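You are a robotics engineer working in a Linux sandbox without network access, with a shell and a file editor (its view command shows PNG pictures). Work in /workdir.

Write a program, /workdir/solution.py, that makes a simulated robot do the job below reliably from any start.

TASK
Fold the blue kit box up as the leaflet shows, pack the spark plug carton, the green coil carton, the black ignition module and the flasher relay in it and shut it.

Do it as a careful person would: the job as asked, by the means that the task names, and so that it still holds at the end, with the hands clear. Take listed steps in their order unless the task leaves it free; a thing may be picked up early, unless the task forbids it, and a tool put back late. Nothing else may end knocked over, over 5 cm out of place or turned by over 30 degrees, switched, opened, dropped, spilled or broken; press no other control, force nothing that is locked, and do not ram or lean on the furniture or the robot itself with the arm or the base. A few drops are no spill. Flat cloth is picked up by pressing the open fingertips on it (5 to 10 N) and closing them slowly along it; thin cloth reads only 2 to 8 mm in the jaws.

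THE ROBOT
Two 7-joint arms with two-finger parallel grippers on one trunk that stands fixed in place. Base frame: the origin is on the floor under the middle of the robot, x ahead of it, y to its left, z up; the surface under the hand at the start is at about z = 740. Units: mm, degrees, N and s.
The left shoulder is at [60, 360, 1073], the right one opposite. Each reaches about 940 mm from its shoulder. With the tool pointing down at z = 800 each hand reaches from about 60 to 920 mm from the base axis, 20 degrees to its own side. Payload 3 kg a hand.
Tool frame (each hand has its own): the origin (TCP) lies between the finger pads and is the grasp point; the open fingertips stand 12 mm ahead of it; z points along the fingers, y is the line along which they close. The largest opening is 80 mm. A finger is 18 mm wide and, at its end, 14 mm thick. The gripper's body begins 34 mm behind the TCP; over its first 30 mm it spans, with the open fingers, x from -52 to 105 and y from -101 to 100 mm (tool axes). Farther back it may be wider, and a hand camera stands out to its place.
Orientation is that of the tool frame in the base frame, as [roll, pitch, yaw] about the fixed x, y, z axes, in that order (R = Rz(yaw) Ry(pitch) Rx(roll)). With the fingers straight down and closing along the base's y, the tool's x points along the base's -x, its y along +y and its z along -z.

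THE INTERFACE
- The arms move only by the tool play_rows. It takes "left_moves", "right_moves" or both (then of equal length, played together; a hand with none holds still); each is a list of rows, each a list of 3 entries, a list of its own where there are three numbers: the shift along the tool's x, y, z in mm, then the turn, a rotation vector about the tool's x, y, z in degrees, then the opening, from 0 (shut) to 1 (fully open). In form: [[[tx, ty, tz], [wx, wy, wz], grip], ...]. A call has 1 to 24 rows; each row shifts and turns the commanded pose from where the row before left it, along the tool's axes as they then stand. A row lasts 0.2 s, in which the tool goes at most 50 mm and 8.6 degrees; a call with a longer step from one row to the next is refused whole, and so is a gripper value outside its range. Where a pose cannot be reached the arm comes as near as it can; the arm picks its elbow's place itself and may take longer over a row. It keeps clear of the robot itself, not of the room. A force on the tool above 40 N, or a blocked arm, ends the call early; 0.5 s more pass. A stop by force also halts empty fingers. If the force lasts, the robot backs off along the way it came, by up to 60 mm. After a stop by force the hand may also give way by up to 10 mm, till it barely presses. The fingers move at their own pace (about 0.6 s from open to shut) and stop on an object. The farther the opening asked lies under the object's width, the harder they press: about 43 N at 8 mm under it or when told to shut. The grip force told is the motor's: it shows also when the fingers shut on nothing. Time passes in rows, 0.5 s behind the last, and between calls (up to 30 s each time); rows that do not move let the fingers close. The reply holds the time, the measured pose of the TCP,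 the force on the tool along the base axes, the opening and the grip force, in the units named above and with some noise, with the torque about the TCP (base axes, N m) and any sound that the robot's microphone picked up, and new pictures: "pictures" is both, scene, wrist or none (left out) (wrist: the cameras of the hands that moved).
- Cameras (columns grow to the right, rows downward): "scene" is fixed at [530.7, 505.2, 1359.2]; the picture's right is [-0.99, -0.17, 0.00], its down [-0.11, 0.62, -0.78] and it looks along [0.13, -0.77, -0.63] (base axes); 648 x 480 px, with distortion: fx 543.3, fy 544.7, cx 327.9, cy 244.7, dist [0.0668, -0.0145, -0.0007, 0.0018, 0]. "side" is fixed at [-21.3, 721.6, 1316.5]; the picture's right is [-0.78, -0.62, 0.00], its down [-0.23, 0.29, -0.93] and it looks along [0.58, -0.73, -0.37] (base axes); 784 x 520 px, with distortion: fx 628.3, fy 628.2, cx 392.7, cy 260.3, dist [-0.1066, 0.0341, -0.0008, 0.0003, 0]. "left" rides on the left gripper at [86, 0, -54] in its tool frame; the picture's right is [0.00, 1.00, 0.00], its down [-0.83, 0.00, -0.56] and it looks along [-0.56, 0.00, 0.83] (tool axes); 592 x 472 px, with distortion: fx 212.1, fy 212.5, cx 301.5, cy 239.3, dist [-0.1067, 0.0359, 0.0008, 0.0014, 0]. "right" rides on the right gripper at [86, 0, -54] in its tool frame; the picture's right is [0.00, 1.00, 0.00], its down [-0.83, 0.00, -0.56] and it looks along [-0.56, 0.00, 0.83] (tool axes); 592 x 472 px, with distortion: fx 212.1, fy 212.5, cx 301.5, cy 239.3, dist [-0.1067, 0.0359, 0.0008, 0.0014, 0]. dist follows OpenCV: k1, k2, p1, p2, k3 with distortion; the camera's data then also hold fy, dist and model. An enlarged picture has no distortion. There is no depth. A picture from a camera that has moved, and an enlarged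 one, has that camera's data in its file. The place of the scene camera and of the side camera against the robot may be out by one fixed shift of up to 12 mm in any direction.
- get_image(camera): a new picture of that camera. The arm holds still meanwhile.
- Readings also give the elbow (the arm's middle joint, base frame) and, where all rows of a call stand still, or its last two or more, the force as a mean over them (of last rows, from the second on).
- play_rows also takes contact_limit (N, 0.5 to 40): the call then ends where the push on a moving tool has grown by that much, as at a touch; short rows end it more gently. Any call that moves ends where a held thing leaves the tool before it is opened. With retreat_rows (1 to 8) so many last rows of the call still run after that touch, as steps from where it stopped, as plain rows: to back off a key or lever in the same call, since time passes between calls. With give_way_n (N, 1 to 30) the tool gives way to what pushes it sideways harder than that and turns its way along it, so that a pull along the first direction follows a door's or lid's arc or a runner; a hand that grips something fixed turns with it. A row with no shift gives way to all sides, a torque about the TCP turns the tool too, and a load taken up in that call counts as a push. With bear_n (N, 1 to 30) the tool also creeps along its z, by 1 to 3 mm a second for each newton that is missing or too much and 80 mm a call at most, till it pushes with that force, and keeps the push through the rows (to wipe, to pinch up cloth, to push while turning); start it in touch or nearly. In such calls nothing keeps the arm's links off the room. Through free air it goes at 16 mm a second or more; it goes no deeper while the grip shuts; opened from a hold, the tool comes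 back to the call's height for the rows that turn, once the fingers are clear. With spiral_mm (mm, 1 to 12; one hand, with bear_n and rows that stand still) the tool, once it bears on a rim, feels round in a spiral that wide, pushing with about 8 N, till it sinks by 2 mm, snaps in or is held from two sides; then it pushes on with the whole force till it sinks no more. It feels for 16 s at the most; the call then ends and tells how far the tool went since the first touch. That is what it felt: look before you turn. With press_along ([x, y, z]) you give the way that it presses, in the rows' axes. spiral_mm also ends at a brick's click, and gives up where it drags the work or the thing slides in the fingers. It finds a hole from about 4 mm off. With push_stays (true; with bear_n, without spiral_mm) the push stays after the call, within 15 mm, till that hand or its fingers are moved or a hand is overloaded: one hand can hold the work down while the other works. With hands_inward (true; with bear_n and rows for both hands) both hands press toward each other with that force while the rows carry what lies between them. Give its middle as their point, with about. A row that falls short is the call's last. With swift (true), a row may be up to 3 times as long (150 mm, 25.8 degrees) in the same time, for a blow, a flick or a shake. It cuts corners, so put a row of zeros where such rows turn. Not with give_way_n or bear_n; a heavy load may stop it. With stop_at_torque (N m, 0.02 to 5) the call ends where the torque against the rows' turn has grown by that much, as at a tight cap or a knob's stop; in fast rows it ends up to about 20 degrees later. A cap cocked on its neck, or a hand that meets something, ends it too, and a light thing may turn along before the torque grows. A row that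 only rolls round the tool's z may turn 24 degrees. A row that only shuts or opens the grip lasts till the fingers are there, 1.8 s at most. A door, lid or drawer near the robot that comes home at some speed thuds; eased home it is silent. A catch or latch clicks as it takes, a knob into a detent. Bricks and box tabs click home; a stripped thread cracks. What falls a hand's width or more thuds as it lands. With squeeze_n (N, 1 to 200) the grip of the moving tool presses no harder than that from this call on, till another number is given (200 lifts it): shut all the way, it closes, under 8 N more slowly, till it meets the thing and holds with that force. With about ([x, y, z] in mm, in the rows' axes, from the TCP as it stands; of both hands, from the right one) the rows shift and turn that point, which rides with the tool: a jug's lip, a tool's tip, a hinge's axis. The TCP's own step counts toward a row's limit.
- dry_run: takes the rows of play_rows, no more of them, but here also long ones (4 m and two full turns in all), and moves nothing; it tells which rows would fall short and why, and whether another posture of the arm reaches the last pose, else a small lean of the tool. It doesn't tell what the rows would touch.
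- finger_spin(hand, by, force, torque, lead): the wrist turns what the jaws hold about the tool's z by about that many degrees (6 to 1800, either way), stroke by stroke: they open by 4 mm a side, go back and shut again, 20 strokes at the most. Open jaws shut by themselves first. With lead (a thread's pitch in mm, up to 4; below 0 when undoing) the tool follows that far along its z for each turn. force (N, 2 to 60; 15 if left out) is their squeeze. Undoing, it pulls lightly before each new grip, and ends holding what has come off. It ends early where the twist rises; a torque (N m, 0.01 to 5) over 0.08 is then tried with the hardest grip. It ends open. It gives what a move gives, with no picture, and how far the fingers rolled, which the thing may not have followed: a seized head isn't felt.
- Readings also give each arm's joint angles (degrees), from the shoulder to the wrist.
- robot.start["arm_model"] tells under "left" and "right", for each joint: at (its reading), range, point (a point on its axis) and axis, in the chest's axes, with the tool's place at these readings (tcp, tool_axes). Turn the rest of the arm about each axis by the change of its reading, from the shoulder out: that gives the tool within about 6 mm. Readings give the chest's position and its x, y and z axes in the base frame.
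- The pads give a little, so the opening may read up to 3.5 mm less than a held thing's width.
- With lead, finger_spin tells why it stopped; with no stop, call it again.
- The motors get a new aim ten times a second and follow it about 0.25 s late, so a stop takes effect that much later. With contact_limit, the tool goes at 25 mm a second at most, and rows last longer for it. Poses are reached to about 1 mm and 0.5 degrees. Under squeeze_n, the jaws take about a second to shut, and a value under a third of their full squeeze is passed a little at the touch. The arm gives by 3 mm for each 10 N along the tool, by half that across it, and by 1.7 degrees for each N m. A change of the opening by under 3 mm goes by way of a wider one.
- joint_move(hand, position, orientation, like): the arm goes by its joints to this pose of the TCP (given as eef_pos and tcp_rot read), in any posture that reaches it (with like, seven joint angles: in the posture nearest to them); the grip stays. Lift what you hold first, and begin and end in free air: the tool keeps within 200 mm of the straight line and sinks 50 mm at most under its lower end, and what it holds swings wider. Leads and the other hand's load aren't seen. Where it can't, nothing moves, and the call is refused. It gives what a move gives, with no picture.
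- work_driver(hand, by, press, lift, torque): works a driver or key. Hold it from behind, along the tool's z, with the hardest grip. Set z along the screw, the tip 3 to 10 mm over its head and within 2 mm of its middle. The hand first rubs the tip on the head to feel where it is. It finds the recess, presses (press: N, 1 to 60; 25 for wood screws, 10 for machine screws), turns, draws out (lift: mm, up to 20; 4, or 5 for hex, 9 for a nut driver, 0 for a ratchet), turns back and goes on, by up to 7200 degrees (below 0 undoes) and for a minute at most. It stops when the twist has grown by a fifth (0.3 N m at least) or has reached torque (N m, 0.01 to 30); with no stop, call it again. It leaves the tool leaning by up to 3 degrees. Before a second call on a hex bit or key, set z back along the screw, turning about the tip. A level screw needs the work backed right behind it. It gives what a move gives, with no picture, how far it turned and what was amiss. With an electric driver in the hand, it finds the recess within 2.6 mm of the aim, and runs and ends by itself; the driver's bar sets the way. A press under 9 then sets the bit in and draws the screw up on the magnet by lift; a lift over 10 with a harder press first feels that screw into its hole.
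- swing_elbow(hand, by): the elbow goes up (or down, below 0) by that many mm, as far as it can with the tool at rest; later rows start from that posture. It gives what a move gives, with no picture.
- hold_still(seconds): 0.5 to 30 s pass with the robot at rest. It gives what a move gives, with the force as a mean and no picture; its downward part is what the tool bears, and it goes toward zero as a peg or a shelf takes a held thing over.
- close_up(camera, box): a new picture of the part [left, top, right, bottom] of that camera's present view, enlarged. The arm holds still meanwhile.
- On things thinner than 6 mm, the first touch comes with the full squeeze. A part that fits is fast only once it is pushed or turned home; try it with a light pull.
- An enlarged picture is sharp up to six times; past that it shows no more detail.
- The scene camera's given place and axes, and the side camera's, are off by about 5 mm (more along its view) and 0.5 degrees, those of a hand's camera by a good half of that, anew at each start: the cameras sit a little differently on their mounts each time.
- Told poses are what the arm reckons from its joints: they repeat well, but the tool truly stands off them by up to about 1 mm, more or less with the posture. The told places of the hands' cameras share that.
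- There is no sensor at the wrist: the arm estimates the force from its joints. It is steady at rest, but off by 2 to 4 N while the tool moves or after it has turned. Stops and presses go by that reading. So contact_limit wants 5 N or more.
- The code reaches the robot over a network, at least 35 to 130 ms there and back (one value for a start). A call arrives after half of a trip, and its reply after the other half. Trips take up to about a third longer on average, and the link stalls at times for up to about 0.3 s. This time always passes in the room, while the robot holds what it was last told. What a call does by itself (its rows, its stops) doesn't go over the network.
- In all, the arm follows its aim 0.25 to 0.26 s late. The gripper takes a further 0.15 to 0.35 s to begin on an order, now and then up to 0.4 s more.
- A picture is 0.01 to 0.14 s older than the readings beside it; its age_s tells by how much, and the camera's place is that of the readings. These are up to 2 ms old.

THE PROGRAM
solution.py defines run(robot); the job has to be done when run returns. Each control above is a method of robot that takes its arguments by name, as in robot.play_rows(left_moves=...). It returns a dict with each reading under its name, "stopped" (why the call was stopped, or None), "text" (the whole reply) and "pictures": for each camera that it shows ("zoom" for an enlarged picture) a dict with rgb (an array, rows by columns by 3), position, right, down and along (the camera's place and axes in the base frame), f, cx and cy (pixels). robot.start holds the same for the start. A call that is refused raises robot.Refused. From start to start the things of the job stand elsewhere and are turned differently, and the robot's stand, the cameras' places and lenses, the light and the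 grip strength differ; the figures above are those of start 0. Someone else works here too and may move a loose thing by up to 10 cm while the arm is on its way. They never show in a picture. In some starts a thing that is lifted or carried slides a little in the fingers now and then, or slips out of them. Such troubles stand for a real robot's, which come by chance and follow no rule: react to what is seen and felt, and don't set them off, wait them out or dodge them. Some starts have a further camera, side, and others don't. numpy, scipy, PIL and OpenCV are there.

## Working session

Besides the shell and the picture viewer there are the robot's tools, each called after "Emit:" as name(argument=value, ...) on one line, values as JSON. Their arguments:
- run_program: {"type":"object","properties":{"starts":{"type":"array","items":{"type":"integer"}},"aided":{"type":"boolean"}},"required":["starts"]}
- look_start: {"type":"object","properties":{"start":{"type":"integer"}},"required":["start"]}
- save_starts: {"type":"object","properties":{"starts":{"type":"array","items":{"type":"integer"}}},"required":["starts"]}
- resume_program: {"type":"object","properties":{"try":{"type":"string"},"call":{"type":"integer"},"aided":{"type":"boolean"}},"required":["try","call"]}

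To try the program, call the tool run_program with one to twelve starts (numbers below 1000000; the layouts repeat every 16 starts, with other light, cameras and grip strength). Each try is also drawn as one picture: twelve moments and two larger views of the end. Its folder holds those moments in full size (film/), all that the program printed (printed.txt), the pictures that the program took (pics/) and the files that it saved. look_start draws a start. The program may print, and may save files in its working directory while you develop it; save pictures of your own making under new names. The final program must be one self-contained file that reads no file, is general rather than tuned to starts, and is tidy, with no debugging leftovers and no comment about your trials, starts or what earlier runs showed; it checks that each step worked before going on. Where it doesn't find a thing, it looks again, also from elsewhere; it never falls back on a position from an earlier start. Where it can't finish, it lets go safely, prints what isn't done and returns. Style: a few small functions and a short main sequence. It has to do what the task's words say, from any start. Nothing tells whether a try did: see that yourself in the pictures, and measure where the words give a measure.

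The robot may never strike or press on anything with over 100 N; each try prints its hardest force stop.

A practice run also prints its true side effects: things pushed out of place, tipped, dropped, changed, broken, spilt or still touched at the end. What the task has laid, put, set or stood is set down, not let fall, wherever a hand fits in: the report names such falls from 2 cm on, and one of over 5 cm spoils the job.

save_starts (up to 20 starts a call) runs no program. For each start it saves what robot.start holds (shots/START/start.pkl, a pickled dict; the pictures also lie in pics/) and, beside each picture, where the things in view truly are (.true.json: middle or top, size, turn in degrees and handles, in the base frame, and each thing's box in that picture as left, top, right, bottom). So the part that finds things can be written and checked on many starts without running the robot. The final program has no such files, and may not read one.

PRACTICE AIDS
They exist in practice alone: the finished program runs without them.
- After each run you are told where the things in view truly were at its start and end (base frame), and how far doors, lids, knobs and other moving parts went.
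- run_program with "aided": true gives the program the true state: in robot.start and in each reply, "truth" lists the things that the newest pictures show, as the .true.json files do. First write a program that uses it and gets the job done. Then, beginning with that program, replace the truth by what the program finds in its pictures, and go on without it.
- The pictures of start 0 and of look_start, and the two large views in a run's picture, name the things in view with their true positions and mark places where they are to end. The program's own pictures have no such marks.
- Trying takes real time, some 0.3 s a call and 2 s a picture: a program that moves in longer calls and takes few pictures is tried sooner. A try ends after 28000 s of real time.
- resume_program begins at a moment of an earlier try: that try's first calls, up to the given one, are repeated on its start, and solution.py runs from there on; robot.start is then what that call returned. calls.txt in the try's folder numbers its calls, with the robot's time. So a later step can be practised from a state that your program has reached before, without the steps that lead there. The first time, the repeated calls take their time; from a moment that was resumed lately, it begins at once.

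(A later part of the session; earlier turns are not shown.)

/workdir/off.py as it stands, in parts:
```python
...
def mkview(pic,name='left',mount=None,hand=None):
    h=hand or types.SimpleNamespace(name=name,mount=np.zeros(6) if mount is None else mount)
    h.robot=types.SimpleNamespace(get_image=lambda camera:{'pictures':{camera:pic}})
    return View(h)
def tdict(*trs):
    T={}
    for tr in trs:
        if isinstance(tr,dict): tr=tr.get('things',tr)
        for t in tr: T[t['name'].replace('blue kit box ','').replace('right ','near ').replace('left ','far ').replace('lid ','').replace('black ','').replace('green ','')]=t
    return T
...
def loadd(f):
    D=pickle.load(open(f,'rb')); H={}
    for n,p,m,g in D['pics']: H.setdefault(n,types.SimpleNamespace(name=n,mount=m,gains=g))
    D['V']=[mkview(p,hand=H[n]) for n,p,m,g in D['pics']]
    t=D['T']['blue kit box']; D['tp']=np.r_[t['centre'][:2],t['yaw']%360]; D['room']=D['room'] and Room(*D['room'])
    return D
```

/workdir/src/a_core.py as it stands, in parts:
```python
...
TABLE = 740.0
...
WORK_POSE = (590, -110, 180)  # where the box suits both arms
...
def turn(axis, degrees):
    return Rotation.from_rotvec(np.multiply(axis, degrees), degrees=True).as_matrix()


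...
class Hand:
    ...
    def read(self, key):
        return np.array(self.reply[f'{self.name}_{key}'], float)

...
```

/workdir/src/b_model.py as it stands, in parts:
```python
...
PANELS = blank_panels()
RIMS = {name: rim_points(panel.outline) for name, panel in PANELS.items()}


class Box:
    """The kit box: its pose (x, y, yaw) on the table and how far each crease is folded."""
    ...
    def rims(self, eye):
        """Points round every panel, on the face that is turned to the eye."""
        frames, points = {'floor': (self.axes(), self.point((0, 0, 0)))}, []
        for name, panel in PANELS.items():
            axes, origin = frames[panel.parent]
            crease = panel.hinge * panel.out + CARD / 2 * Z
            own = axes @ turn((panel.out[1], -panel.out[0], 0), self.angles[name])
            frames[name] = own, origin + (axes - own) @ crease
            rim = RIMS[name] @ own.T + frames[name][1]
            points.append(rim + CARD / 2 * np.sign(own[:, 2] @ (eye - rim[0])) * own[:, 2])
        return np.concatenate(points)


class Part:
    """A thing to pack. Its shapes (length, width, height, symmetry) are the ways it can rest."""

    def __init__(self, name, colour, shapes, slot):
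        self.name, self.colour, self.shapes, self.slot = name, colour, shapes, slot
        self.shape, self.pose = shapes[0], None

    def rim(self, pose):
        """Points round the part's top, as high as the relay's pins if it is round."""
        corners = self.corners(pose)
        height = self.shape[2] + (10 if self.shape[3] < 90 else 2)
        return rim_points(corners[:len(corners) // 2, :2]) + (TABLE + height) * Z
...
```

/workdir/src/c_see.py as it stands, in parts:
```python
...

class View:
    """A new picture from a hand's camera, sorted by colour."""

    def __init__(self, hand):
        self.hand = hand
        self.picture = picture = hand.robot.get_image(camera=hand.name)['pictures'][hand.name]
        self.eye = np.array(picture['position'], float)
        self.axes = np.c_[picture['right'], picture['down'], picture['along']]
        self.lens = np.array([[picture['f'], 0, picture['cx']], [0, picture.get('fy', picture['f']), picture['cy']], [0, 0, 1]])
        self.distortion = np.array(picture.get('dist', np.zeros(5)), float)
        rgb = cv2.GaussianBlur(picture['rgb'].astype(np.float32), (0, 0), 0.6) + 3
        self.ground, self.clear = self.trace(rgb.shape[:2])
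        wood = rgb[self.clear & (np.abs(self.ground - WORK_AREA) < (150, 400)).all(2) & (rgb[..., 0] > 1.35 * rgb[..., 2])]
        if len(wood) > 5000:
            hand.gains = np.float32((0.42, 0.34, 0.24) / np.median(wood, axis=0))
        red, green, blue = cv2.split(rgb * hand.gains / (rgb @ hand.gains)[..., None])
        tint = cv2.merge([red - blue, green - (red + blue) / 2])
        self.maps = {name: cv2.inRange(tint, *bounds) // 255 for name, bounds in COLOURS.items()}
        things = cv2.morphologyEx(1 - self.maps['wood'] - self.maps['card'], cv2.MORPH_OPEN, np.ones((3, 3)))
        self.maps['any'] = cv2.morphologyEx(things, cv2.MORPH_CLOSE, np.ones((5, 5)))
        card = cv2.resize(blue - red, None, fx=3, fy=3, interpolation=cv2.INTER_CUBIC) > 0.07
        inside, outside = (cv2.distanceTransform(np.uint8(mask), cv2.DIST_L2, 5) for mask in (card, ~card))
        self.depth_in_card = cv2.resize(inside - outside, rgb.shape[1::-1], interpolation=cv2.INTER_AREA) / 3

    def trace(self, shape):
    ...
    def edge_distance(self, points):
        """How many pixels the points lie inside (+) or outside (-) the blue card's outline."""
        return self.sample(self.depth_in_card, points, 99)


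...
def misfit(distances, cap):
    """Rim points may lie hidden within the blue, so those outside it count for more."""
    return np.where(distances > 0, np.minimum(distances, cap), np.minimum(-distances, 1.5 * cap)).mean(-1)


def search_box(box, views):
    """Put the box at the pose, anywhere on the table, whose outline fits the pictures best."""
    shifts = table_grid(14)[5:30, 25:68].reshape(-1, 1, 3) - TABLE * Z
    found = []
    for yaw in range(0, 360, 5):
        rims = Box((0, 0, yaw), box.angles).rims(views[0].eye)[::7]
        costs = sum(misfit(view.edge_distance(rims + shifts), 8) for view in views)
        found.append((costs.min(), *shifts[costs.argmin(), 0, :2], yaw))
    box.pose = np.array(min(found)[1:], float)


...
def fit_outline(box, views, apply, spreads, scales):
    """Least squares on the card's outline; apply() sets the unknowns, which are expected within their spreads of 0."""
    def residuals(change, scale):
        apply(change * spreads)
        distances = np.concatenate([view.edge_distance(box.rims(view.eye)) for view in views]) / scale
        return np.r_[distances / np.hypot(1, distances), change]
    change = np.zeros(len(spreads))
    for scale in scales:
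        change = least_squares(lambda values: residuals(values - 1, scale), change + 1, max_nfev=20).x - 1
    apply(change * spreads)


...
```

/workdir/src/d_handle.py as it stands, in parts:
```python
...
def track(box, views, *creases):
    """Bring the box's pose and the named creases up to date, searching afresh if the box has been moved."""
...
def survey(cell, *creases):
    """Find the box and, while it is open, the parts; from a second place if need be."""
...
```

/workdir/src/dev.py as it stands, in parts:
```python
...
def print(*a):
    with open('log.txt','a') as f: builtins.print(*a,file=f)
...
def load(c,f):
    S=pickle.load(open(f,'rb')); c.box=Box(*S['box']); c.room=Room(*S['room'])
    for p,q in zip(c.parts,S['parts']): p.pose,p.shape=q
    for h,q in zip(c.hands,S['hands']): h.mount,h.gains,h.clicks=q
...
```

View /workdir/pics/a.png

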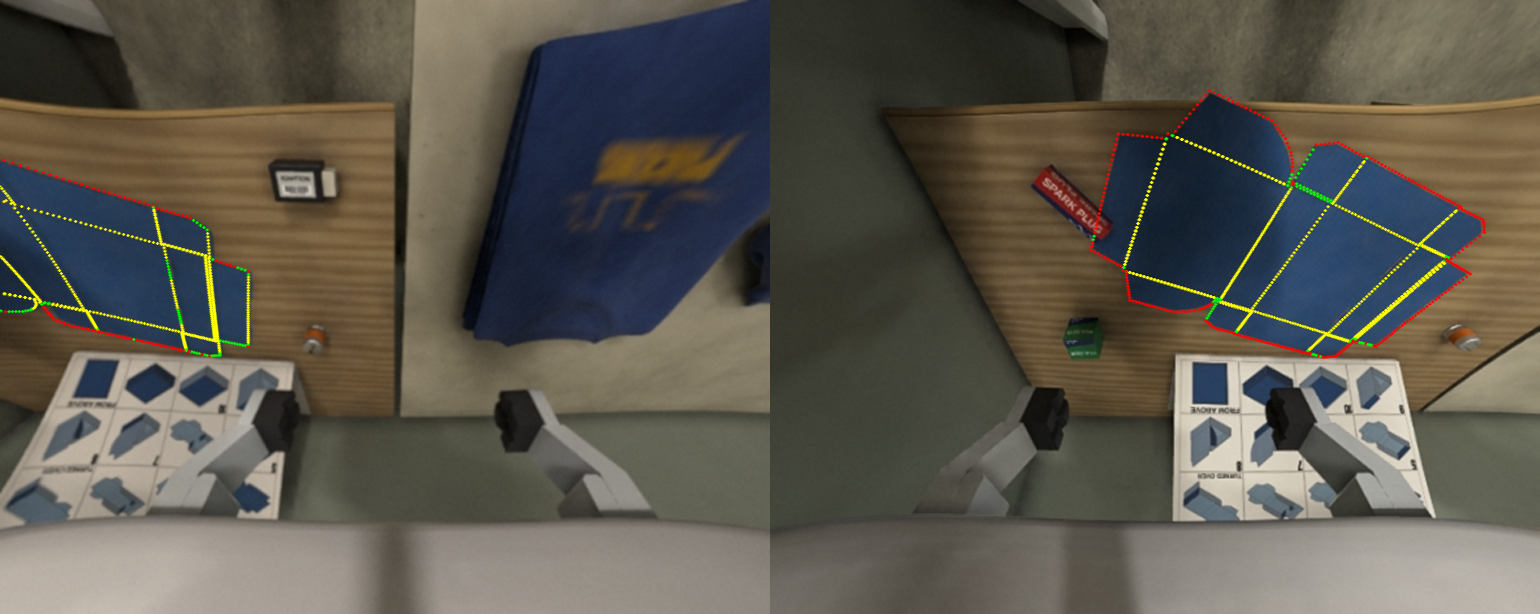

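```bash
cd /workdir && python3 - <<'E'
s=open('src/b_model.py').read()
s=s.replace('''        return np.concatenate(points)

''','''        return np.concatenate(points)

    def on_outline(self, eye):
        """Which rim points stand against the background, seen from the eye."""
        rays = self.rims(eye) - eye
        cells = np.clip(rays[:, :2] / np.maximum(-rays[:, 2:], 1) * (eye[2] - TABLE) + 700, 5, 1395)
        shadow = np.zeros((1400, 1400), np.uint8)
        floor = cells[np.isin(RIM_OWNERS, ('front wall', 'back wall')) & (np.abs(np.concatenate([*RIMS.values()])[:, 1]) < 75)]
        for corners in [floor] + [cells[RIM_OWNERS == name] for name in PANELS]:
            cv2.fillConvexPoly(shadow, cv2.convexHull(np.int32(corners + 0.5)), 1)
        inner = cv2.erode(cv2.dilate(shadow, np.ones((5, 5))), np.ones((9, 9)))
        return map_coordinates(inner, cells.T[::-1], order=0) == 0

''')
s=s.replace("for name, panel in PANELS.items()}\n","for name, panel in PANELS.items()}\nRIM_OWNERS = np.repeat([*RIMS], [*map(len, RIMS.values())])\n")
open('src/b_model.py','w').write(s)
s=open('src/c_see.py').read()
s=s.replace('''    found = []
    for yaw in range(0, 360, 5):
        rims = Box((0, 0, yaw), box.angles).rims(views[0].eye)[::7]
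        costs = sum(misfit(view.edge_distance(rims + shifts), 8) for view in views)''','''    shape, above, found = Box((0, 0, 0), box.angles), 9 * TABLE * Z, []
    outline = shape.rims(above)[shape.on_outline(above)][::4]
    for yaw in range(0, 360, 5):
        costs = sum(misfit(view.edge_distance(outline @ turn(Z, -yaw) + shifts), 10) for view in views)''')
s=s.replace("1.5 * cap","2 * cap")
s=s.replace('''        distances = np.concatenate([view.edge_distance(box.rims(view.eye)) for view in views]) / scale''','''        distances = np.concatenate([view.edge_distance(box.rims(view.eye)[shown[view]]) for view in views]) / scale''')
s=s.replace('''    change = np.zeros(len(spreads))
''','''    change, shown = np.zeros(len(spreads)), {view: box.on_outline(view.eye) for view in views}
''')
s=s.replace('''        card = cv2.resize(blue - red, None, fx=3, fy=3, interpolation=cv2.INTER_CUBIC) > 0.07
        inside, outside = (cv2.distanceTransform(np.uint8(mask), cv2.DIST_L2, 5) for mask in (card, ~card))
        self.depth_in_card = cv2.resize(inside - outside, rgb.shape[1::-1], interpolation=cv2.INTER_AREA) / 3
''','''        self.depth_in_card = depth_in_blue(blue - red)
''')
s=s.replace('''class View:''','''def depth_in_blue(blueness):
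    """Each pixel's signed distance from the edge of the blue, which is put halfway up the local contrast."""
    blueness, window = np.minimum(blueness, 0.25), np.ones((9, 9))
    level = np.minimum((0.25 + cv2.erode(blueness, window)) / 2, 0.16)
    blue = cv2.resize(blueness - level, None, fx=3, fy=3) > 0
    inside, outside = (cv2.distanceTransform(np.uint8(mask), cv2.DIST_L2, 5) for mask in (blue, ~blue))
    return cv2.resize(inside - outside, blueness.shape[::-1], interpolation=cv2.INTER_AREA) / 3


class View:''')
s=s.replace("level = np.minimum((0.25 + cv2.erode(blueness, window)) / 2, 0.16)","level = np.clip((0.25 + cv2.erode(blueness, window)) / 2, 0.03, 0.16)")
open('src/c_see.py','w').write(s)
E
cat > t1.py <<'E'
from off import *
D=loadd('runs/051_start0/d0003_box.pkl'); V=D['V']; b=Box(D['pose']); t=time.time(); track(b,V); print(b.pose-D['tp'],time.time()-t)
for s in range(12):
    D=pickle.load(open(f'runs/050_start{s}/survey.pkl','rb')); T=tdict(D['left'][1],D['right'][1])
    V=[mkview(D[h][0],h) for h in ('left','right')]; b=Box(WORK_POSE); track(b,V);tb=T['blue kit box']; print(b.pose-np.r_[tb['centre'][:2],tb['yaw']%360],end='')
E
python3 t1.py; ./mk 0 1
```

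```text
[ 2.23  1.32 -0.12] 1.8396875858306885
[ 2.18  1.18 -0.12][-3.41  3.82 -0.44][-1.01 -4.71 -0.36][-2.43  1.77 -0.26][-2.57 -3.01  0.35][-0.05  1.44 -0.08][ 0.61 -4.06 -0.42][ 0.4  -2.76  0.49][0.38 1.48 0.19][3.58 1.94 0.73][ 1.02 -4.04  0.06][-3.57  1.61  0.12]
```

Emit:
run_program(starts=[0], aided=true)

```text
start 0: the program ran to its end; ended at 157 s after 127 calls; force stops 0; side effects: none; picture: runs/052_start0/film.png
truly, at the start (base frame, mm): blue kit box middle [702.0, -192.0, 741.0], turned 160.0 degrees; spark plug carton middle [597.0, -518.0, 753.0], turned 42.0 degrees; blue kit box inside top [702.0, -193.0, 742.0], turned 160.0 degrees; green coil carton middle [797.0, -541.0, 762.0], turned -87.0 degrees; black ignition module middle [570.0, 108.0, 751.0], turned 87.0 degrees; flasher relay middle [805.0, 75.0, 760.0], turned -27.0 degrees; blue kit box right lid wing middle [536.0, -346.0, 741.0], turned to 0.0 degrees (shut 90.0, open 0.0); blue kit box lid flap middle [602.0, -465.0, 741.0], turned to -0.0 degrees (shut 90.0, open 0.0); blue kit box lid middle [634.0, -378.0, 741.0], turned to -0.0 degrees (shut 90.0, open 0.0); blue kit box right back ear middle [563.0, -248.0, 741.0], turned to 0.0 degrees (shut 90.0, open 0.0); blue kit box back wall middle [667.0, -287.0, 741.0], turned to -0.0 degrees (shut 90.0, open 0.0); blue kit box left lid wing middle [729.0, -416.0, 741.0], turned to 0.0 degrees (shut 90.0, open 0.0); blue kit box right front ear middle [632.0, -58.0, 741.0], turned to -0.0 degrees (shut 90.0, open 0.0); blue kit box right side middle [597.0, -154.0, 741.0], turned to -0.0 degrees (shut 90.0, open 0.0); blue kit box inner wall middle [756.0, -45.0, 741.0], turned to -0.0 degrees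 (shut 90.0, open 0.0); blue kit box wall top middle [746.0, -71.0, 741.0], turned to -0.0 degrees (shut 90.0, open 0.0)
truly, at the end (base frame, mm): blue kit box middle [594.0, -111.0, 741.0], turned 176.0 degrees; spark plug carton middle [589.0, -540.0, 752.0], turned 0.0 degrees; blue kit box inside top [594.0, -112.0, 742.0], turned 176.0 degrees; green coil carton middle [797.0, -541.0, 762.0], turned -87.0 degrees; black ignition module middle [665.0, 133.0, 751.0], turned 90.0 degrees; flasher relay middle [805.0, 75.0, 760.0], turned -27.0 degrees; blue kit box back wall middle [587.0, -211.0, 741.0], turned to -0.0 degrees (shut 90.0, open 0.0); blue kit box left back ear middle [698.0, -219.0, 741.0], turned to 0.2 degrees (shut 90.0, open 0.0); blue kit box right back ear middle [475.0, -202.0, 741.0], turned to 0.2 degrees (shut 90.0, open 0.0); blue kit box left side middle [706.0, -119.0, 741.0], turned to 0.2 degrees (shut 90.0, open 0.0); blue kit box right side middle [482.0, -103.0, 741.0], turned to 0.2 degrees (shut 90.0, open 0.0); blue kit box lid middle [579.0, -308.0, 741.0], turned to 0.0 degrees (shut 90.0, open 0.0); blue kit box front wall middle [601.0, -10.0, 741.0], turned to 0.0 degrees (shut 90.0, open 0.0); blue kit box left lid wing middle [682.0, -319.0, 741.0], turned to 0.1 degrees (shut 90.0, open 0.0); blue kit box right lid wing middle [477.0, -304.0, 741.0], turned to 0.1 degrees (shut 90.0, open 0.0); blue kit box wall top middle [604.0, 18.0, 741.0], turned to 0.0 degrees (shut 90.0, open 0.0)
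truly, parts that move: blue kit box right lid wing turns from 90 (shut) to 0 (open) degrees: 0 at the start, 0 to 0.1 on the way, 0.1 at the end; blue kit box lid flap turns from 90 (shut) to 0 (open) degrees: -0 at the start, -0.1 to -0 on the way, -0.1 at the end; blue kit box lid turns from 90 (shut) to 0 (open) degrees: -0 at the start, -0 to -0 on the way, 0 at the end; blue kit box right back ear turns from 90 (shut) to 0 (open) degrees: 0 at the start, 0 to 0.2 on the way, 0.2 at the end; blue kit box back wall turns from 90 (shut) to 0 (open) degrees: -0 at the start, -0 to -0 on the way, -0 at the end; blue kit box left lid wing turns from 90 (shut) to 0 (open) degrees: 0 at the start, 0 to 0.1 on the way, 0.1 at the end; blue kit box right front ear turns from 90 (shut) to 0 (open) degrees: -0 at the start, -0 to 0.1 on the way, 0.1 at the end; blue kit box right side turns from 90 (shut) to 0 (open) degrees: -0 at the start, -0 to 0.2 on the way, 0.2 at the end
```

```bash
cd /workdir; ./lg
```

```text
/workdir/runs/052_start0
  room [ 505. -687.  207.  854. -402.   21.]
  #3 t=2 box lr [ 704.3 -190.7  159.9] err [ 2.3  1.3 -0.1] 
  #3 parts coil[795 -538 1]e[-2 2 -2] spark[598 -516 41]e[1 2 -1] ignition[574 112 86]e[5 4 -1] flasher[805 78 -1]e[0 4 -4]
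STEP 0 set_up #3 t=2 real 5
  #9 parts spark[596 -515 42]e[-1 2 1]
  #14 pick spark plug carton right [ 596.  -515.5  762. ] roll 43 lean -0 w 23.4
    #18 t=19 stopped in row 7 (right hand): the force on the to ["stopped in row 7 (right hand): the force on the tool changed by as much as was asked; the commanded pose now lies on the row's line, as far along as t"] r [ 589.5 -539.7  762.4] F[0.2 
  #20 put spark plug carton [ 590. -540.  762.] 15.5
  #23 t=24 box lr [ 704.2 -190.1  159.8] err [ 2.2  1.9 -0.2] 
  #23 parts coil[796 -538 1]e[0 2 -2] spark[590 -538 0]e[1 2 0] ignition[574 111 87]e[4 4 1] flasher[805 79 9]e[1 4 6]
  #28 parts ignition[571 105 86]e[2 -2 -1] flasher[803 74 15]e[-2 -1 -3]
  #33 pick ignition module left [571.5 105.5 761.8] roll -94 lean 0 w 37.4
    #37 t=40 stopped in row 7 (left hand): the force on the too ["stopped in row 7 (left hand): the force on the tool changed by as much as was asked; the commanded pose now lies on the row's line, as far along as th"] l [664.3 130.7 761.2] F[-1.4  1
  #39 put ignition module [665.  130.  761.8] 14.0
  #42 t=45 box lr [ 704.1 -190.   159.8] err [ 2.1  2.  -0.2] 
  #42 parts coil[795 -538 0]e[-1 2 -3] spark[589 -538 0]e[1 2 0] ignition[669 137 88]e[5 4 -2] flasher[805 79 9]e[0 4 6]
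  #49 t=58 box r [ 627.3 -128.6  165.9] err [ 1.3  3.4 -0.1] 
  #56 t=68 box r [ 610.6 -117.7  168.9] err [ 1.6  1.3 -0.1] 
  #63 t=77 box r [ 605.3 -114.   170.4] err [ 1.3  1.  -0.6] 
  #70 t=86 box r [ 603.2 -112.9  171.2] err [2.2 1.1 0.2] 
  #77 t=95 box r [ 596.6 -110.5  172.1] err [1.6 1.5 0.1] 
  #84 t=104 box r [ 595.3 -110.2  172.4] err [1.3 0.8 0.4] 
  #91 t=113 box r [ 595.2 -110.2  172.6] err [ 1.2  0.8 -0.4] 
  #98 t=122 box r [ 596.2 -109.7  173.6] err [ 2.2  1.3 -0.4] 
  #105 t=130 box r [ 595.9 -109.9  174.2] err [1.9 1.1 0.2] 
  #112 t=139 box r [ 596.  -110.1  174.8] err [ 2.   1.9 -0.2] 
  #119 t=147 box r [ 595.8 -109.9  175.4] err [1.8 1.1 0.4] 
  #126 t=156 box r [ 595.8 -109.5  175.7] err [ 1.8  1.5 -0.3] 
  TROUBLE #126 the blank will not slide into place
Traceback (most recent call last):
  File "solution.py", line 992, in run
    try: step(c); break
         ~~~~^^^
  File "solution.py", line 918, in set_up
    place_blank(cell)
    ~~~~~~~~~~~^^^^^^
  File "solution.py", line 747, in place_blank
    raise Trouble('the blank will not slide into place')
<run_path>.Trouble: the blank will not slide into place
```

```bash
cd /workdir && ls && wc -l src/*.py && cat src/a_core.py src/b_model.py
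```

```text
cam.py
lg
lp
mk
mont.py
off.py
old
pics
runs
shots
solution.py
src
start0
t1.py
t2.py
tr.py
  154 src/a_core.py
  114 src/b_model.py
  206 src/c_see.py
  287 src/d_handle.py
   77 src/dev.py
   15 src/dev0.py
  152 src/e_fold.py
    9 src/f_main.py
 1014 total
"""Fold the kit box from its flat blank, pack the four parts in it and shut it.

Units are mm, degrees and N. The box frame has its origin on the table under the middle of
the floor panel, +y toward the lid and +x toward the side that faces the robot at work.
"""
from collections import namedtuple
from contextlib import suppress
from itertools import product

import cv2
import numpy as np
from scipy.ndimage import label, map_coordinates
from scipy.optimize import least_squares
from scipy.spatial.distance import cdist
from scipy.spatial.transform import Rotation

X, Y, Z = np.eye(3)
TABLE = 740.0
CARD = 1.5
TIP = 12.5  # from the TCP to the fingers' ends
JAW = 80.0
WORK_AREA = (670, -200)  # about the middle of the table
WORK_POSE = (590, -110, 180)  # where the box suits both arms
MIDDLE = (0, 60, 0)  # the blank's centre of mass
DRAG_GAIN = 1.3  # card lags behind the fingers that slide it

Way = namedtuple('Way', 'place axes gap step', defaults=(None, None, None, 40))


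class Trouble(Exception):
    """A move or a step did not go as planned."""


class Slip(Trouble):
    """What a hand held has left it."""


def turn(axis, degrees):
    return Rotation.from_rotvec(np.multiply(axis, degrees), degrees=True).as_matrix()


def polar(radius, degrees):
    return radius * np.array([np.cos(np.radians(degrees)), np.sin(np.radians(degrees))])


def wrap(degrees, period=360):
    return (degrees + period / 2) % period - period / 2


def tool(camera_side, lean=0):
    """Axes of a hand that points down, its top leaning toward its camera's side."""
    upright = np.c_[camera_side, np.cross(-Z, camera_side), -Z]
    return turn(np.cross(Z, camera_side), lean) @ upright


# ---------------------------------------------------------------- moving

class Hand:
    """One arm: its commanded pose, its last readings and its camera's correction."""

    def __init__(self, robot, name):
        self.robot, self.name, self.side = robot, name, 1 if name == 'left' else -1
        self.reply, self.clicks = robot.start, 0
        self.gap = float(np.clip(self.read('width'), 0, JAW))
        self.place, self.axes = self.measured()
        self.mount, self.gains = np.zeros(6), np.ones(3, np.float32)

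    def read(self, key):
        return np.array(self.reply[f'{self.name}_{key}'], float)

    def measured(self):
        return self.read('eef_pos'), Rotation.from_euler('xyz', self.read('tcp_rot'), degrees=True).as_matrix()

    def undrift(self):
        """Keep the commanded pose of an unloaded hand close to the measured one."""
        if np.linalg.norm(self.read('ft_force')) < 4:
            place, axes = self.measured()
            twist = Rotation.from_matrix(axes.T @ self.axes).as_rotvec(degrees=True)
            self.place = place + np.clip(self.place - place, -0.8, 0.8)
            self.axes = axes @ turn(np.clip(twist, -0.4, 0.4), 1)

    def rows(self, ways, swing):
        """The rows that lead through the waypoints, each with the pose it ends at."""
        place, axes, gap, rows = self.place, self.axes, self.gap, []
        for way in ways:
            shift = np.zeros(3) if way.place is None else way.place - place
            twist = np.zeros(3) if way.axes is None else Rotation.from_matrix(axes.T @ way.axes).as_rotvec(degrees=True)
            gap = gap if way.gap is None else way.gap
            count = int(max(np.linalg.norm(shift) / way.step, np.linalg.norm(twist) / swing)) + 1
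            for _ in range(count):
                row = [(axes.T @ shift / count).tolist(), (twist / count).tolist(), float(gap / JAW)]
                place, axes = place + shift / count, axes @ turn(twist, 1 / count)
                rows.append((row, (place, axes, gap)))
        return rows

    def roll(self, axes):
        """The hand's turn about the vertical, counted within the range of its wrist."""
        return wrap(np.degrees(np.arctan2(-axes[1, 0], -axes[0, 0])) + 75 * self.side) - 75 * self.side

    def route(self, way, height):
        """Waypoints that lead up to that height over the table, and across to above the given one."""
        start, above = (np.r_[place[:2], max(place[2], TABLE + height)] for place in (self.place, way.place))
        rolls = self.roll(self.axes), self.roll(way.axes)
        halfway = [Way((start + above) / 2, turn(Z, np.diff(rolls)[0] / 2) @ self.axes)] if np.ptp(rolls) > 150 else []
        return [Way(start), *halfway, Way(above, way.axes, way.gap)]

    def reaches(self, way):
        shoulder = np.array([60, 360 * self.side, 1073])
        if np.linalg.norm(way.place - 300 * way.axes[:, 2] - shoulder) > 775:
            return False
        rows = self.rows([step._replace(step=4000) for step in (*self.route(way, 110), way)], swing=360)
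        return 'fall short' not in self.robot.dry_run(**{f'{self.name}_moves': [row for row, _ in rows]})['text']

    def travel(self, way, height=110):
        self.move(*self.route(way, height))

    def move(self, *ways, **options):
        return play({self: ways}, **options)

    def grip(self, gap, squeeze=200):
        self.move(Way(gap=gap), squeeze_n=squeeze)

    def rise(self, height):
        if self.place[2] < TABLE + height:
            self.move(Way(np.r_[self.place[:2], TABLE + height]))

    def press(self, force):
        """Bear straight down, and keep bearing until this hand moves again."""
        self.move(*[Way()] * 4, bear_n=force, push_stays=True, press_along=(self.axes.T @ -Z).tolist())


def play(plans, swing=8, **options):
    """Lead each hand through its waypoints, both at once. True if a feeling move touched."""
    for hand in plans:
        hand.undrift()
    rows = {hand: hand.rows(ways, swing) for hand, ways in plans.items()}
    count = max(map(len, rows.values()))
    for own in rows.values():
        own += [([[0, 0, 0], [0, 0, 0], own[-1][0][2]], own[-1][1])] * (count - len(own))
    for first in range(0, count, 24):
        parts = {hand: own[first:first + 24] for hand, own in rows.items()}
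        moves = {f'{hand.name}_moves': [row for row, _ in part] for hand, part in parts.items()}
        reply = hand.robot.play_rows(**moves, **options)
        fault = reply['stopped'] or ('out of reach' in reply['text'] and 'out of reach')
        for hand, part in parts.items():
            hand.reply, hand.clicks = reply, hand.clicks + reply['text'].count('click')
            hand.place, hand.axes, hand.gap = part[-1][1]
            if fault or 'bear_n' in options:
                hand.place, hand.axes = hand.measured()
        if fault:
            if reply['stopped'] and 'contact_limit' in options:
                return True
            raise (Slip if 'left the tool' in fault else Trouble)(fault)
    return False


# ---------------------------------------------------------------- the things

Panel = namedtuple('Panel', 'parent out hinge outline')  # hinge: the crease's distance along out
SIDES = {'near': 1, 'far': -1}


def trapezium(half0, y0, half1, y1):
    return [(-half0, y0), (half0, y0), (half1, y1), (-half1, y1)]


def blank_panels():
    """The blank as it lies flat, parents before their children."""
    panels = {
        'front wall': Panel('floor', -Y, 74.5, trapezium(87, -74.5, 87, -127)),
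        'wall top': Panel('front wall', -Y, 127, trapezium(85, -127, 85, -131.5)),
        'inner wall': Panel('wall top', -Y, 131.5, trapezium(84.5, -131.5, 81, -183.3)),
        'back wall': Panel('floor', Y, 74.5, trapezium(86, 74.5, 86, 127)),
        'lid': Panel('back wall', Y, 127, trapezium(83, 127, 83, 269)),
        'flap': Panel('lid', Y, 269, trapezium(78.5, 269, 67, 314))}
    for end, sign in SIDES.items():
        for name, parent, out, hinge, outline in (
                ('side', 'floor', sign * X, 86, [(86, -72), (138.5, -72), (138.5, 72), (86, 72)]),
                ('front ear', f'{end} side', -Y, 72, [(88.3, -72), (137, -72), (137, -113), (127, -132.5), (88.3, -132.5)]),
                ('back ear', f'{end} side', Y, 72, [(88.3, 72), (137, 72), (137, 110), (127, 129), (88.3, 129)]),
                ('wing', 'lid', sign * X, 83, [(83, 132.5), (94, 135), (104, 141), (112, 149), (120, 161), (128, 182),
                                               (128, 247), (83, 265)])):
            panels[f'{end} {name}'] = Panel(parent, out, hinge, np.multiply(outline, (sign, 1)))
    return panels


def rim_points(outline, spacing=5):
    corners = np.c_[outline, np.full(len(outline), CARD / 2)]
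    return np.concatenate([np.linspace(a, b, int(np.linalg.norm(b - a) / spacing) + 1, endpoint=False)
                           for a, b in zip(corners, np.roll(corners, 1, 0))])


PANELS = blank_panels()
RIMS = {name: rim_points(panel.outline) for name, panel in PANELS.items()}
RIM_OWNERS = np.repeat([*RIMS], [*map(len, RIMS.values())])


class Box:
    """The kit box: its pose (x, y, yaw) on the table and how far each crease is folded."""

    def __init__(self, pose, angles=None):
        self.pose = np.array(pose, float)
        self.angles = angles or dict.fromkeys(PANELS, 0.0)

    def axes(self):
        return turn(Z, self.pose[2])

    def point(self, local):
        return np.asarray(local) @ self.axes().T + [*self.pose[:2], TABLE]

    def at(self, local, axes, contact=TIP * Z, gap=None, step=40):
        """The waypoint that brings the hand's contact point to a point of the box frame."""
        axes = self.axes() @ axes
        return Way(self.point(local) - axes @ contact, axes, gap, step)

    def rims(self, eye):
        """Points round every panel, on the face that is turned to the eye."""
        frames, points = {'floor': (self.axes(), self.point((0, 0, 0)))}, []
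        for name, panel in PANELS.items():
            axes, origin = frames[panel.parent]
            crease = panel.hinge * panel.out + CARD / 2 * Z
            own = axes @ turn((panel.out[1], -panel.out[0], 0), self.angles[name])
            frames[name] = own, origin + (axes - own) @ crease
            rim = RIMS[name] @ own.T + frames[name][1]
            points.append(rim + CARD / 2 * np.sign(own[:, 2] @ (eye - rim[0])) * own[:, 2])
        return np.concatenate(points)

    def on_outline(self, eye):
        """Which rim points stand against the background, seen from the eye."""
        rays = self.rims(eye) - eye
        cells = np.clip(rays[:, :2] / np.maximum(-rays[:, 2:], 1) * (eye[2] - TABLE) + 700, 5, 1395)
        shadow = np.zeros((1400, 1400), np.uint8)
        floor = cells[np.isin(RIM_OWNERS, ('front wall', 'back wall')) & (np.abs(np.concatenate([*RIMS.values()])[:, 1]) < 75)]
        for corners in [floor] + [cells[RIM_OWNERS == name] for name in PANELS]:
            cv2.fillConvexPoly(shadow, cv2.convexHull(np.int32(corners + 0.5)), 1)
        inner = cv2.erode(cv2.dilate(shadow, np.ones((5, 5))), np.ones((9, 9)))
        return map_coordinates(inner, cells.T[::-1], order=0) == 0


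class Part:
    """A thing to pack. Its shapes (length, width, height, symmetry) are the ways it can rest."""

    def __init__(self, name, colour, shapes, slot):
        self.name, self.colour, self.shapes, self.slot = name, colour, shapes, slot
        self.shape, self.pose = shapes[0], None

    def rim(self, pose):
        """Points round the part's top, as high as the relay's pins if it is round."""
        corners = self.corners(pose)
        height = self.shape[2] + (10 if self.shape[3] < 90 else 2)
        return rim_points(corners[:len(corners) // 2, :2]) + (TABLE + height) * Z

    def corners(self, pose, shape=None):
        length, width, height, symmetry = shape or self.shape
        if symmetry < 90:
            plan = [polar(width / 2, angle) for angle in range(0, 360, 30)]
        else:
            plan = trapezium(length / 2, -width / 2, length / 2, width / 2)
        corners = np.array([(*corner, z) for z in (0, height) for corner in plan])
        return corners @ turn(Z, pose[2]).T + [*pose[:2], TABLE]


def kit_parts():
    """The parts in packing order, each with its pose in the box frame."""
    return [Part('spark plug carton', 'red', [(88, 24, 24, 180)], (0, 42, 0)),
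            Part('ignition module', 'grey', [(62, 37, 22, 180), (62, 22, 37, 180)], (5, -16, 90)),
            Part('flasher relay', 'any', [(30, 30, 32, 15), (33, 29, 27, 180)], (53, -14, 0)),
            Part('coil carton', 'green', [(45, 45, 45, 90)], (-47, -14, 0))]
```

```bash
cd /workdir && cat src/c_see.py
```

```text
# ---------------------------------------------------------------- seeing

COLOURS = {  # lowest and highest (warmth, greenness), once the light's cast is taken out
    'wood': ((0.125, -0.03), (0.25, 0.05)), 'card': ((-1, -0.08), (-0.14, 0.03)), 'grey': ((-0.06, -0.035), (0.07, 0.035)),
    'red': ((0.05, -1), (1, -0.1)), 'green': ((-1, 0.09), (1, 1))}


class Room(namedtuple('Room', 'front wall end easel easel_from easel_to')):
    """The table's front edge (x), its two ends (y) and the foot of the leaflet's easel (x, y, y)."""

    def on_table(self, points, margin=0):
        x, y = points[..., 0], points[..., 1]
        beside_easel = (x < self.easel - margin) | (y < self.easel_from - margin) | (y > self.easel_to + margin)
        return (x > self.front + margin) & (y > self.wall + margin) & (y < self.end - margin) & beside_easel


def depth_in_blue(blueness):
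    """Each pixel's signed distance from the edge of the blue, which is put halfway up the local contrast."""
    blueness, window = np.minimum(blueness, 0.25), np.ones((9, 9))
    level = np.clip((0.25 + cv2.erode(blueness, window)) / 2, 0.03, 0.16)
    blue = cv2.resize(blueness - level, None, fx=3, fy=3) > 0
    inside, outside = (cv2.distanceTransform(np.uint8(mask), cv2.DIST_L2, 5) for mask in (blue, ~blue))
    return cv2.resize(inside - outside, blueness.shape[::-1], interpolation=cv2.INTER_AREA) / 3


class View:
    """A new picture from a hand's camera, sorted by colour."""

    def __init__(self, hand):
        self.hand = hand
        self.picture = picture = hand.robot.get_image(camera=hand.name)['pictures'][hand.name]
        self.eye = np.array(picture['position'], float)
        self.axes = np.c_[picture['right'], picture['down'], picture['along']]
        self.lens = np.array([[picture['f'], 0, picture['cx']], [0, picture.get('fy', picture['f']), picture['cy']], [0, 0, 1]])
        self.distortion = np.array(picture.get('dist', np.zeros(5)), float)
        rgb = cv2.GaussianBlur(picture['rgb'].astype(np.float32), (0, 0), 0.6) + 3
        self.ground, self.clear = self.trace(rgb.shape[:2])
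        wood = rgb[self.clear & (np.abs(self.ground - WORK_AREA) < (150, 400)).all(2) & (rgb[..., 0] > 1.35 * rgb[..., 2])]
        if len(wood) > 5000:
            hand.gains = np.float32((0.42, 0.34, 0.24) / np.median(wood, axis=0))
        red, green, blue = cv2.split(rgb * hand.gains / (rgb @ hand.gains)[..., None])
        tint = cv2.merge([red - blue, green - (red + blue) / 2])
        self.maps = {name: cv2.inRange(tint, *bounds) // 255 for name, bounds in COLOURS.items()}
        things = cv2.morphologyEx(1 - self.maps['wood'] - self.maps['card'], cv2.MORPH_OPEN, np.ones((3, 3)))
        self.maps['any'] = cv2.morphologyEx(things, cv2.MORPH_CLOSE, np.ones((5, 5)))
        self.depth_in_card = depth_in_blue(blue - red)

    def trace(self, shape):
        """Where each pixel looks on the table's plane, and which look down steeply and past the fingers."""
        pixels = np.float32(np.indices(shape)[::-1].transpose(1, 2, 0))
        flat = cv2.undistortPoints(pixels.reshape(-1, 1, 2), self.lens, self.distortion).reshape(pixels.shape)
        rays = np.dstack([flat, np.ones(shape)]) @ self.axes.T
        slope = rays[..., :2] / np.maximum(-rays[..., 2:], 1e-3)
        return self.eye[:2] + slope * (self.eye[2] - TABLE), (np.linalg.norm(slope, axis=2) < 2) & (flat[..., 1] < 0.24)

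    def project(self, points):
        ray = ((points - self.eye) @ self.axes - self.hand.mount[:3]) @ turn(self.hand.mount[3:], 1)
        flat = np.clip(ray[..., :2] / np.maximum(ray[..., 2:], 1e-3), -3, 3)
        k1, k2, p1, p2, k3 = self.distortion
        rr = (flat ** 2).sum(-1, keepdims=True)
        bent = flat * (1 + rr * (k1 + rr * (k2 + rr * k3)) + 2 * flat @ [[p2], [p1]]) + rr * (p2, p1)
        return bent @ self.lens[:2, :2] + self.lens[:2, 2]

    def sample(self, image, points, beyond=0.0):
        return map_coordinates(image, np.moveaxis(self.project(points), -1, 0)[::-1], float, order=1, cval=beyond)

    def edge_distance(self, points):
        """How many pixels the points lie inside (+) or outside (-) the blue card's outline."""
        return self.sample(self.depth_in_card, points, 99)


def table_grid(spacing, height=0):
    xs, ys = np.arange(430, 1000, spacing), np.arange(-780, 380, spacing)
    return np.stack(np.meshgrid(xs, ys, TABLE + height, indexing='ij'), -1)[:, :, 0]


def longest_run(flags, values):
    runs, count = label(flags)
    if not count:
        raise Trouble('the table does not look as expected')
    inside = values[runs == np.argmax(np.bincount(runs)[1:]) + 1]
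    return inside[0], inside[-1]


def find_room(views):
    grid = table_grid(3)
    xs, ys = grid[:, 0, 0], grid[0, :, 1]
    wood, card = (np.max([view.sample(view.maps[name] * view.clear, grid) for view in views], 0) > 0.5 for name in ('wood', 'card'))
    wall, end = longest_run((wood | card)[(xs > 550) & (xs < 800)].mean(0) > 0.2, ys)
    across = (ys > wall) & (ys < end)
    front, _ = longest_run(wood[:, across].mean(1) > 0.1, xs)
    first, last = longest_run(across & (wood[(xs > 890) & (xs < 930)].mean(0) < 0.3), ys)
    leaflet = ~(wood | card)[:, (ys > first) & (ys < last)]
    easel, _ = longest_run((xs > 780) & (leaflet.mean(1) > 0.15), xs)
    return Room(front, wall, end, easel - 5, first, last)


def misfit(distances, cap):
    """Rim points may lie hidden within the blue, so those outside it count for more."""
    return np.where(distances > 0, np.minimum(distances, cap), np.minimum(-distances, 2 * cap)).mean(-1)


def search_box(box, views):
    """Put the box at the pose, anywhere on the table, whose outline fits the pictures best."""
    shifts = table_grid(14)[5:30, 25:68].reshape(-1, 1, 3) - TABLE * Z
    shape, above, found = Box((0, 0, 0), box.angles), 9 * TABLE * Z, []
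    outline = shape.rims(above)[shape.on_outline(above)][::4]
    for yaw in range(0, 360, 5):
        costs = sum(misfit(view.edge_distance(outline @ turn(Z, -yaw) + shifts), 10) for view in views)
        found.append((costs.min(), *shifts[costs.argmin(), 0, :2], yaw))
    box.pose = np.array(min(found)[1:], float)


def scan_crease(box, views, name):
    """Set one crease to the angle at which its panel fits the pictures best."""
    def cost(angle):
        trial = Box(box.pose, {**box.angles, name: angle})
        return sum(misfit(view.edge_distance(trial.rims(view.eye)), 3) for view in views) + 1e-4 * abs(angle - box.angles[name])
    box.angles[name] = min(np.arange(-10.0, 125, 2.5), key=cost)


def fit_outline(box, views, apply, spreads, scales):
    """Least squares on the card's outline; apply() sets the unknowns, which are expected within their spreads of 0."""
    def residuals(change, scale):
        apply(change * spreads)
        distances = np.concatenate([view.edge_distance(box.rims(view.eye)[shown[view]]) for view in views]) / scale
        return np.r_[distances / np.hypot(1, distances), change]
    change, shown = np.zeros(len(spreads)), {view: box.on_outline(view.eye) for view in views}
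    for scale in scales:
        change = least_squares(lambda values: residuals(values - 1, scale), change + 1, max_nfev=20).x - 1
    apply(change * spreads)


def fit_box(box, views, scales=(4, 1.5)):
    """Refine the box's pose and its folded creases; what the pictures do not show stays as it was."""
    pose, folded = box.pose, {name: angle for name, angle in box.angles.items() if angle > 10}

    def apply(change):
        box.pose = pose + change[:3]
        box.angles.update({name: angle + more for (name, angle), more in zip(folded.items(), change[3:])})
    fit_outline(box, views, apply, np.r_[10, 10, 4, [5] * len(folded)], scales)


def fit_mount(hand, box, views):
    """Correct a camera's mounting so that its views of the flat blank agree with one another."""
    pose = box.pose

    def apply(change):
        box.pose, hand.mount = pose + change[:3], change[3:]
    fit_outline(box, views, apply, np.r_[10, 10, 4, [5] * 3, [0.5] * 3], (10, 4, 1.5))


def climb(score, start, steps):
    """The height and the place of a score's nearest peak."""
    best, height = np.array(start, float), score(start)
    for scale in (1, 0.5, 0.25, 0.1):
        while True:
            trials = best + scale * np.r_[np.diag(steps), -np.diag(steps)]
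            heights = [score(trial) for trial in trials]
            if max(heights) <= height:
                break
            best, height = trials[np.argmax(heights)], max(heights)
    return height, best


def silhouette(view, corners):
    hull = cv2.convexHull(np.int32(16 * np.clip(view.project(corners), -999, 1999)))
    return cv2.fillConvexPoly(np.zeros(view.clear.shape, np.uint8), hull, 1, shift=4)


def find_part(part, evidence):
    """Fit a part's outline where its colour shows most. False if nothing there is like it."""
    def cover(pose, shape, images=evidence):
        masks = {view: silhouette(view, part.corners(pose, shape)) for view in images}
        return sum(cv2.mean(images[view], mask)[0] * cv2.countNonZero(mask) for view, mask in masks.items())
    grid = table_grid(4, 0.7 * part.shape[2])
    colour = np.max([view.sample(view.maps[part.colour] * (image > 0.5), grid) for view, image in evidence.items()], 0)
    colour = cv2.GaussianBlur(colour, (0, 0), part.shape[0] / 12)
    if colour.max() < 0.04:
        return False
    middle = grid.reshape(-1, 3)[colour.argmax(), :2]
    fits = [(*climb(lambda pose: favour * cover(pose, shape), (*middle, yaw), (6, 6, 15)), shape)
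            for shape, favour in zip(part.shapes, (1, 0.85)) for yaw in range(0, shape[3], 45)]
    _, pose, shape = max(fits, key=lambda fit: fit[0])
    if max(cv2.mean(image, silhouette(view, part.corners(pose, shape)))[0] for view, image in evidence.items()) < 0.4:
        return False
    part.pose, part.shape = pose, shape
    return True


def find_parts(parts, views, room):
    """The parts that the views show; the plainest colours come first, and each part hides its own pixels from the rest."""
    evidence = {}
    for view in views:
        sure = room.on_table(view.ground, 4) | (view.maps['red'] + view.maps['green'] > 0)
        evidence[view] = cv2.blur(np.where(sure, 2.0 * view.maps['any'] - 1, 0.3 * view.maps['grey']) * view.clear, (3, 3))
    found = []
    for part in sorted(parts, key=lambda part: ('green', 'red', 'grey', 'any').index(part.colour)):
        if find_part(part, evidence):
            found.append(part)
        if part.pose is not None:
            for view, image in evidence.items():
                image[cv2.dilate(silhouette(view, part.corners(part.pose)), np.ones((7, 7))) > 0] = 0
    return found
```

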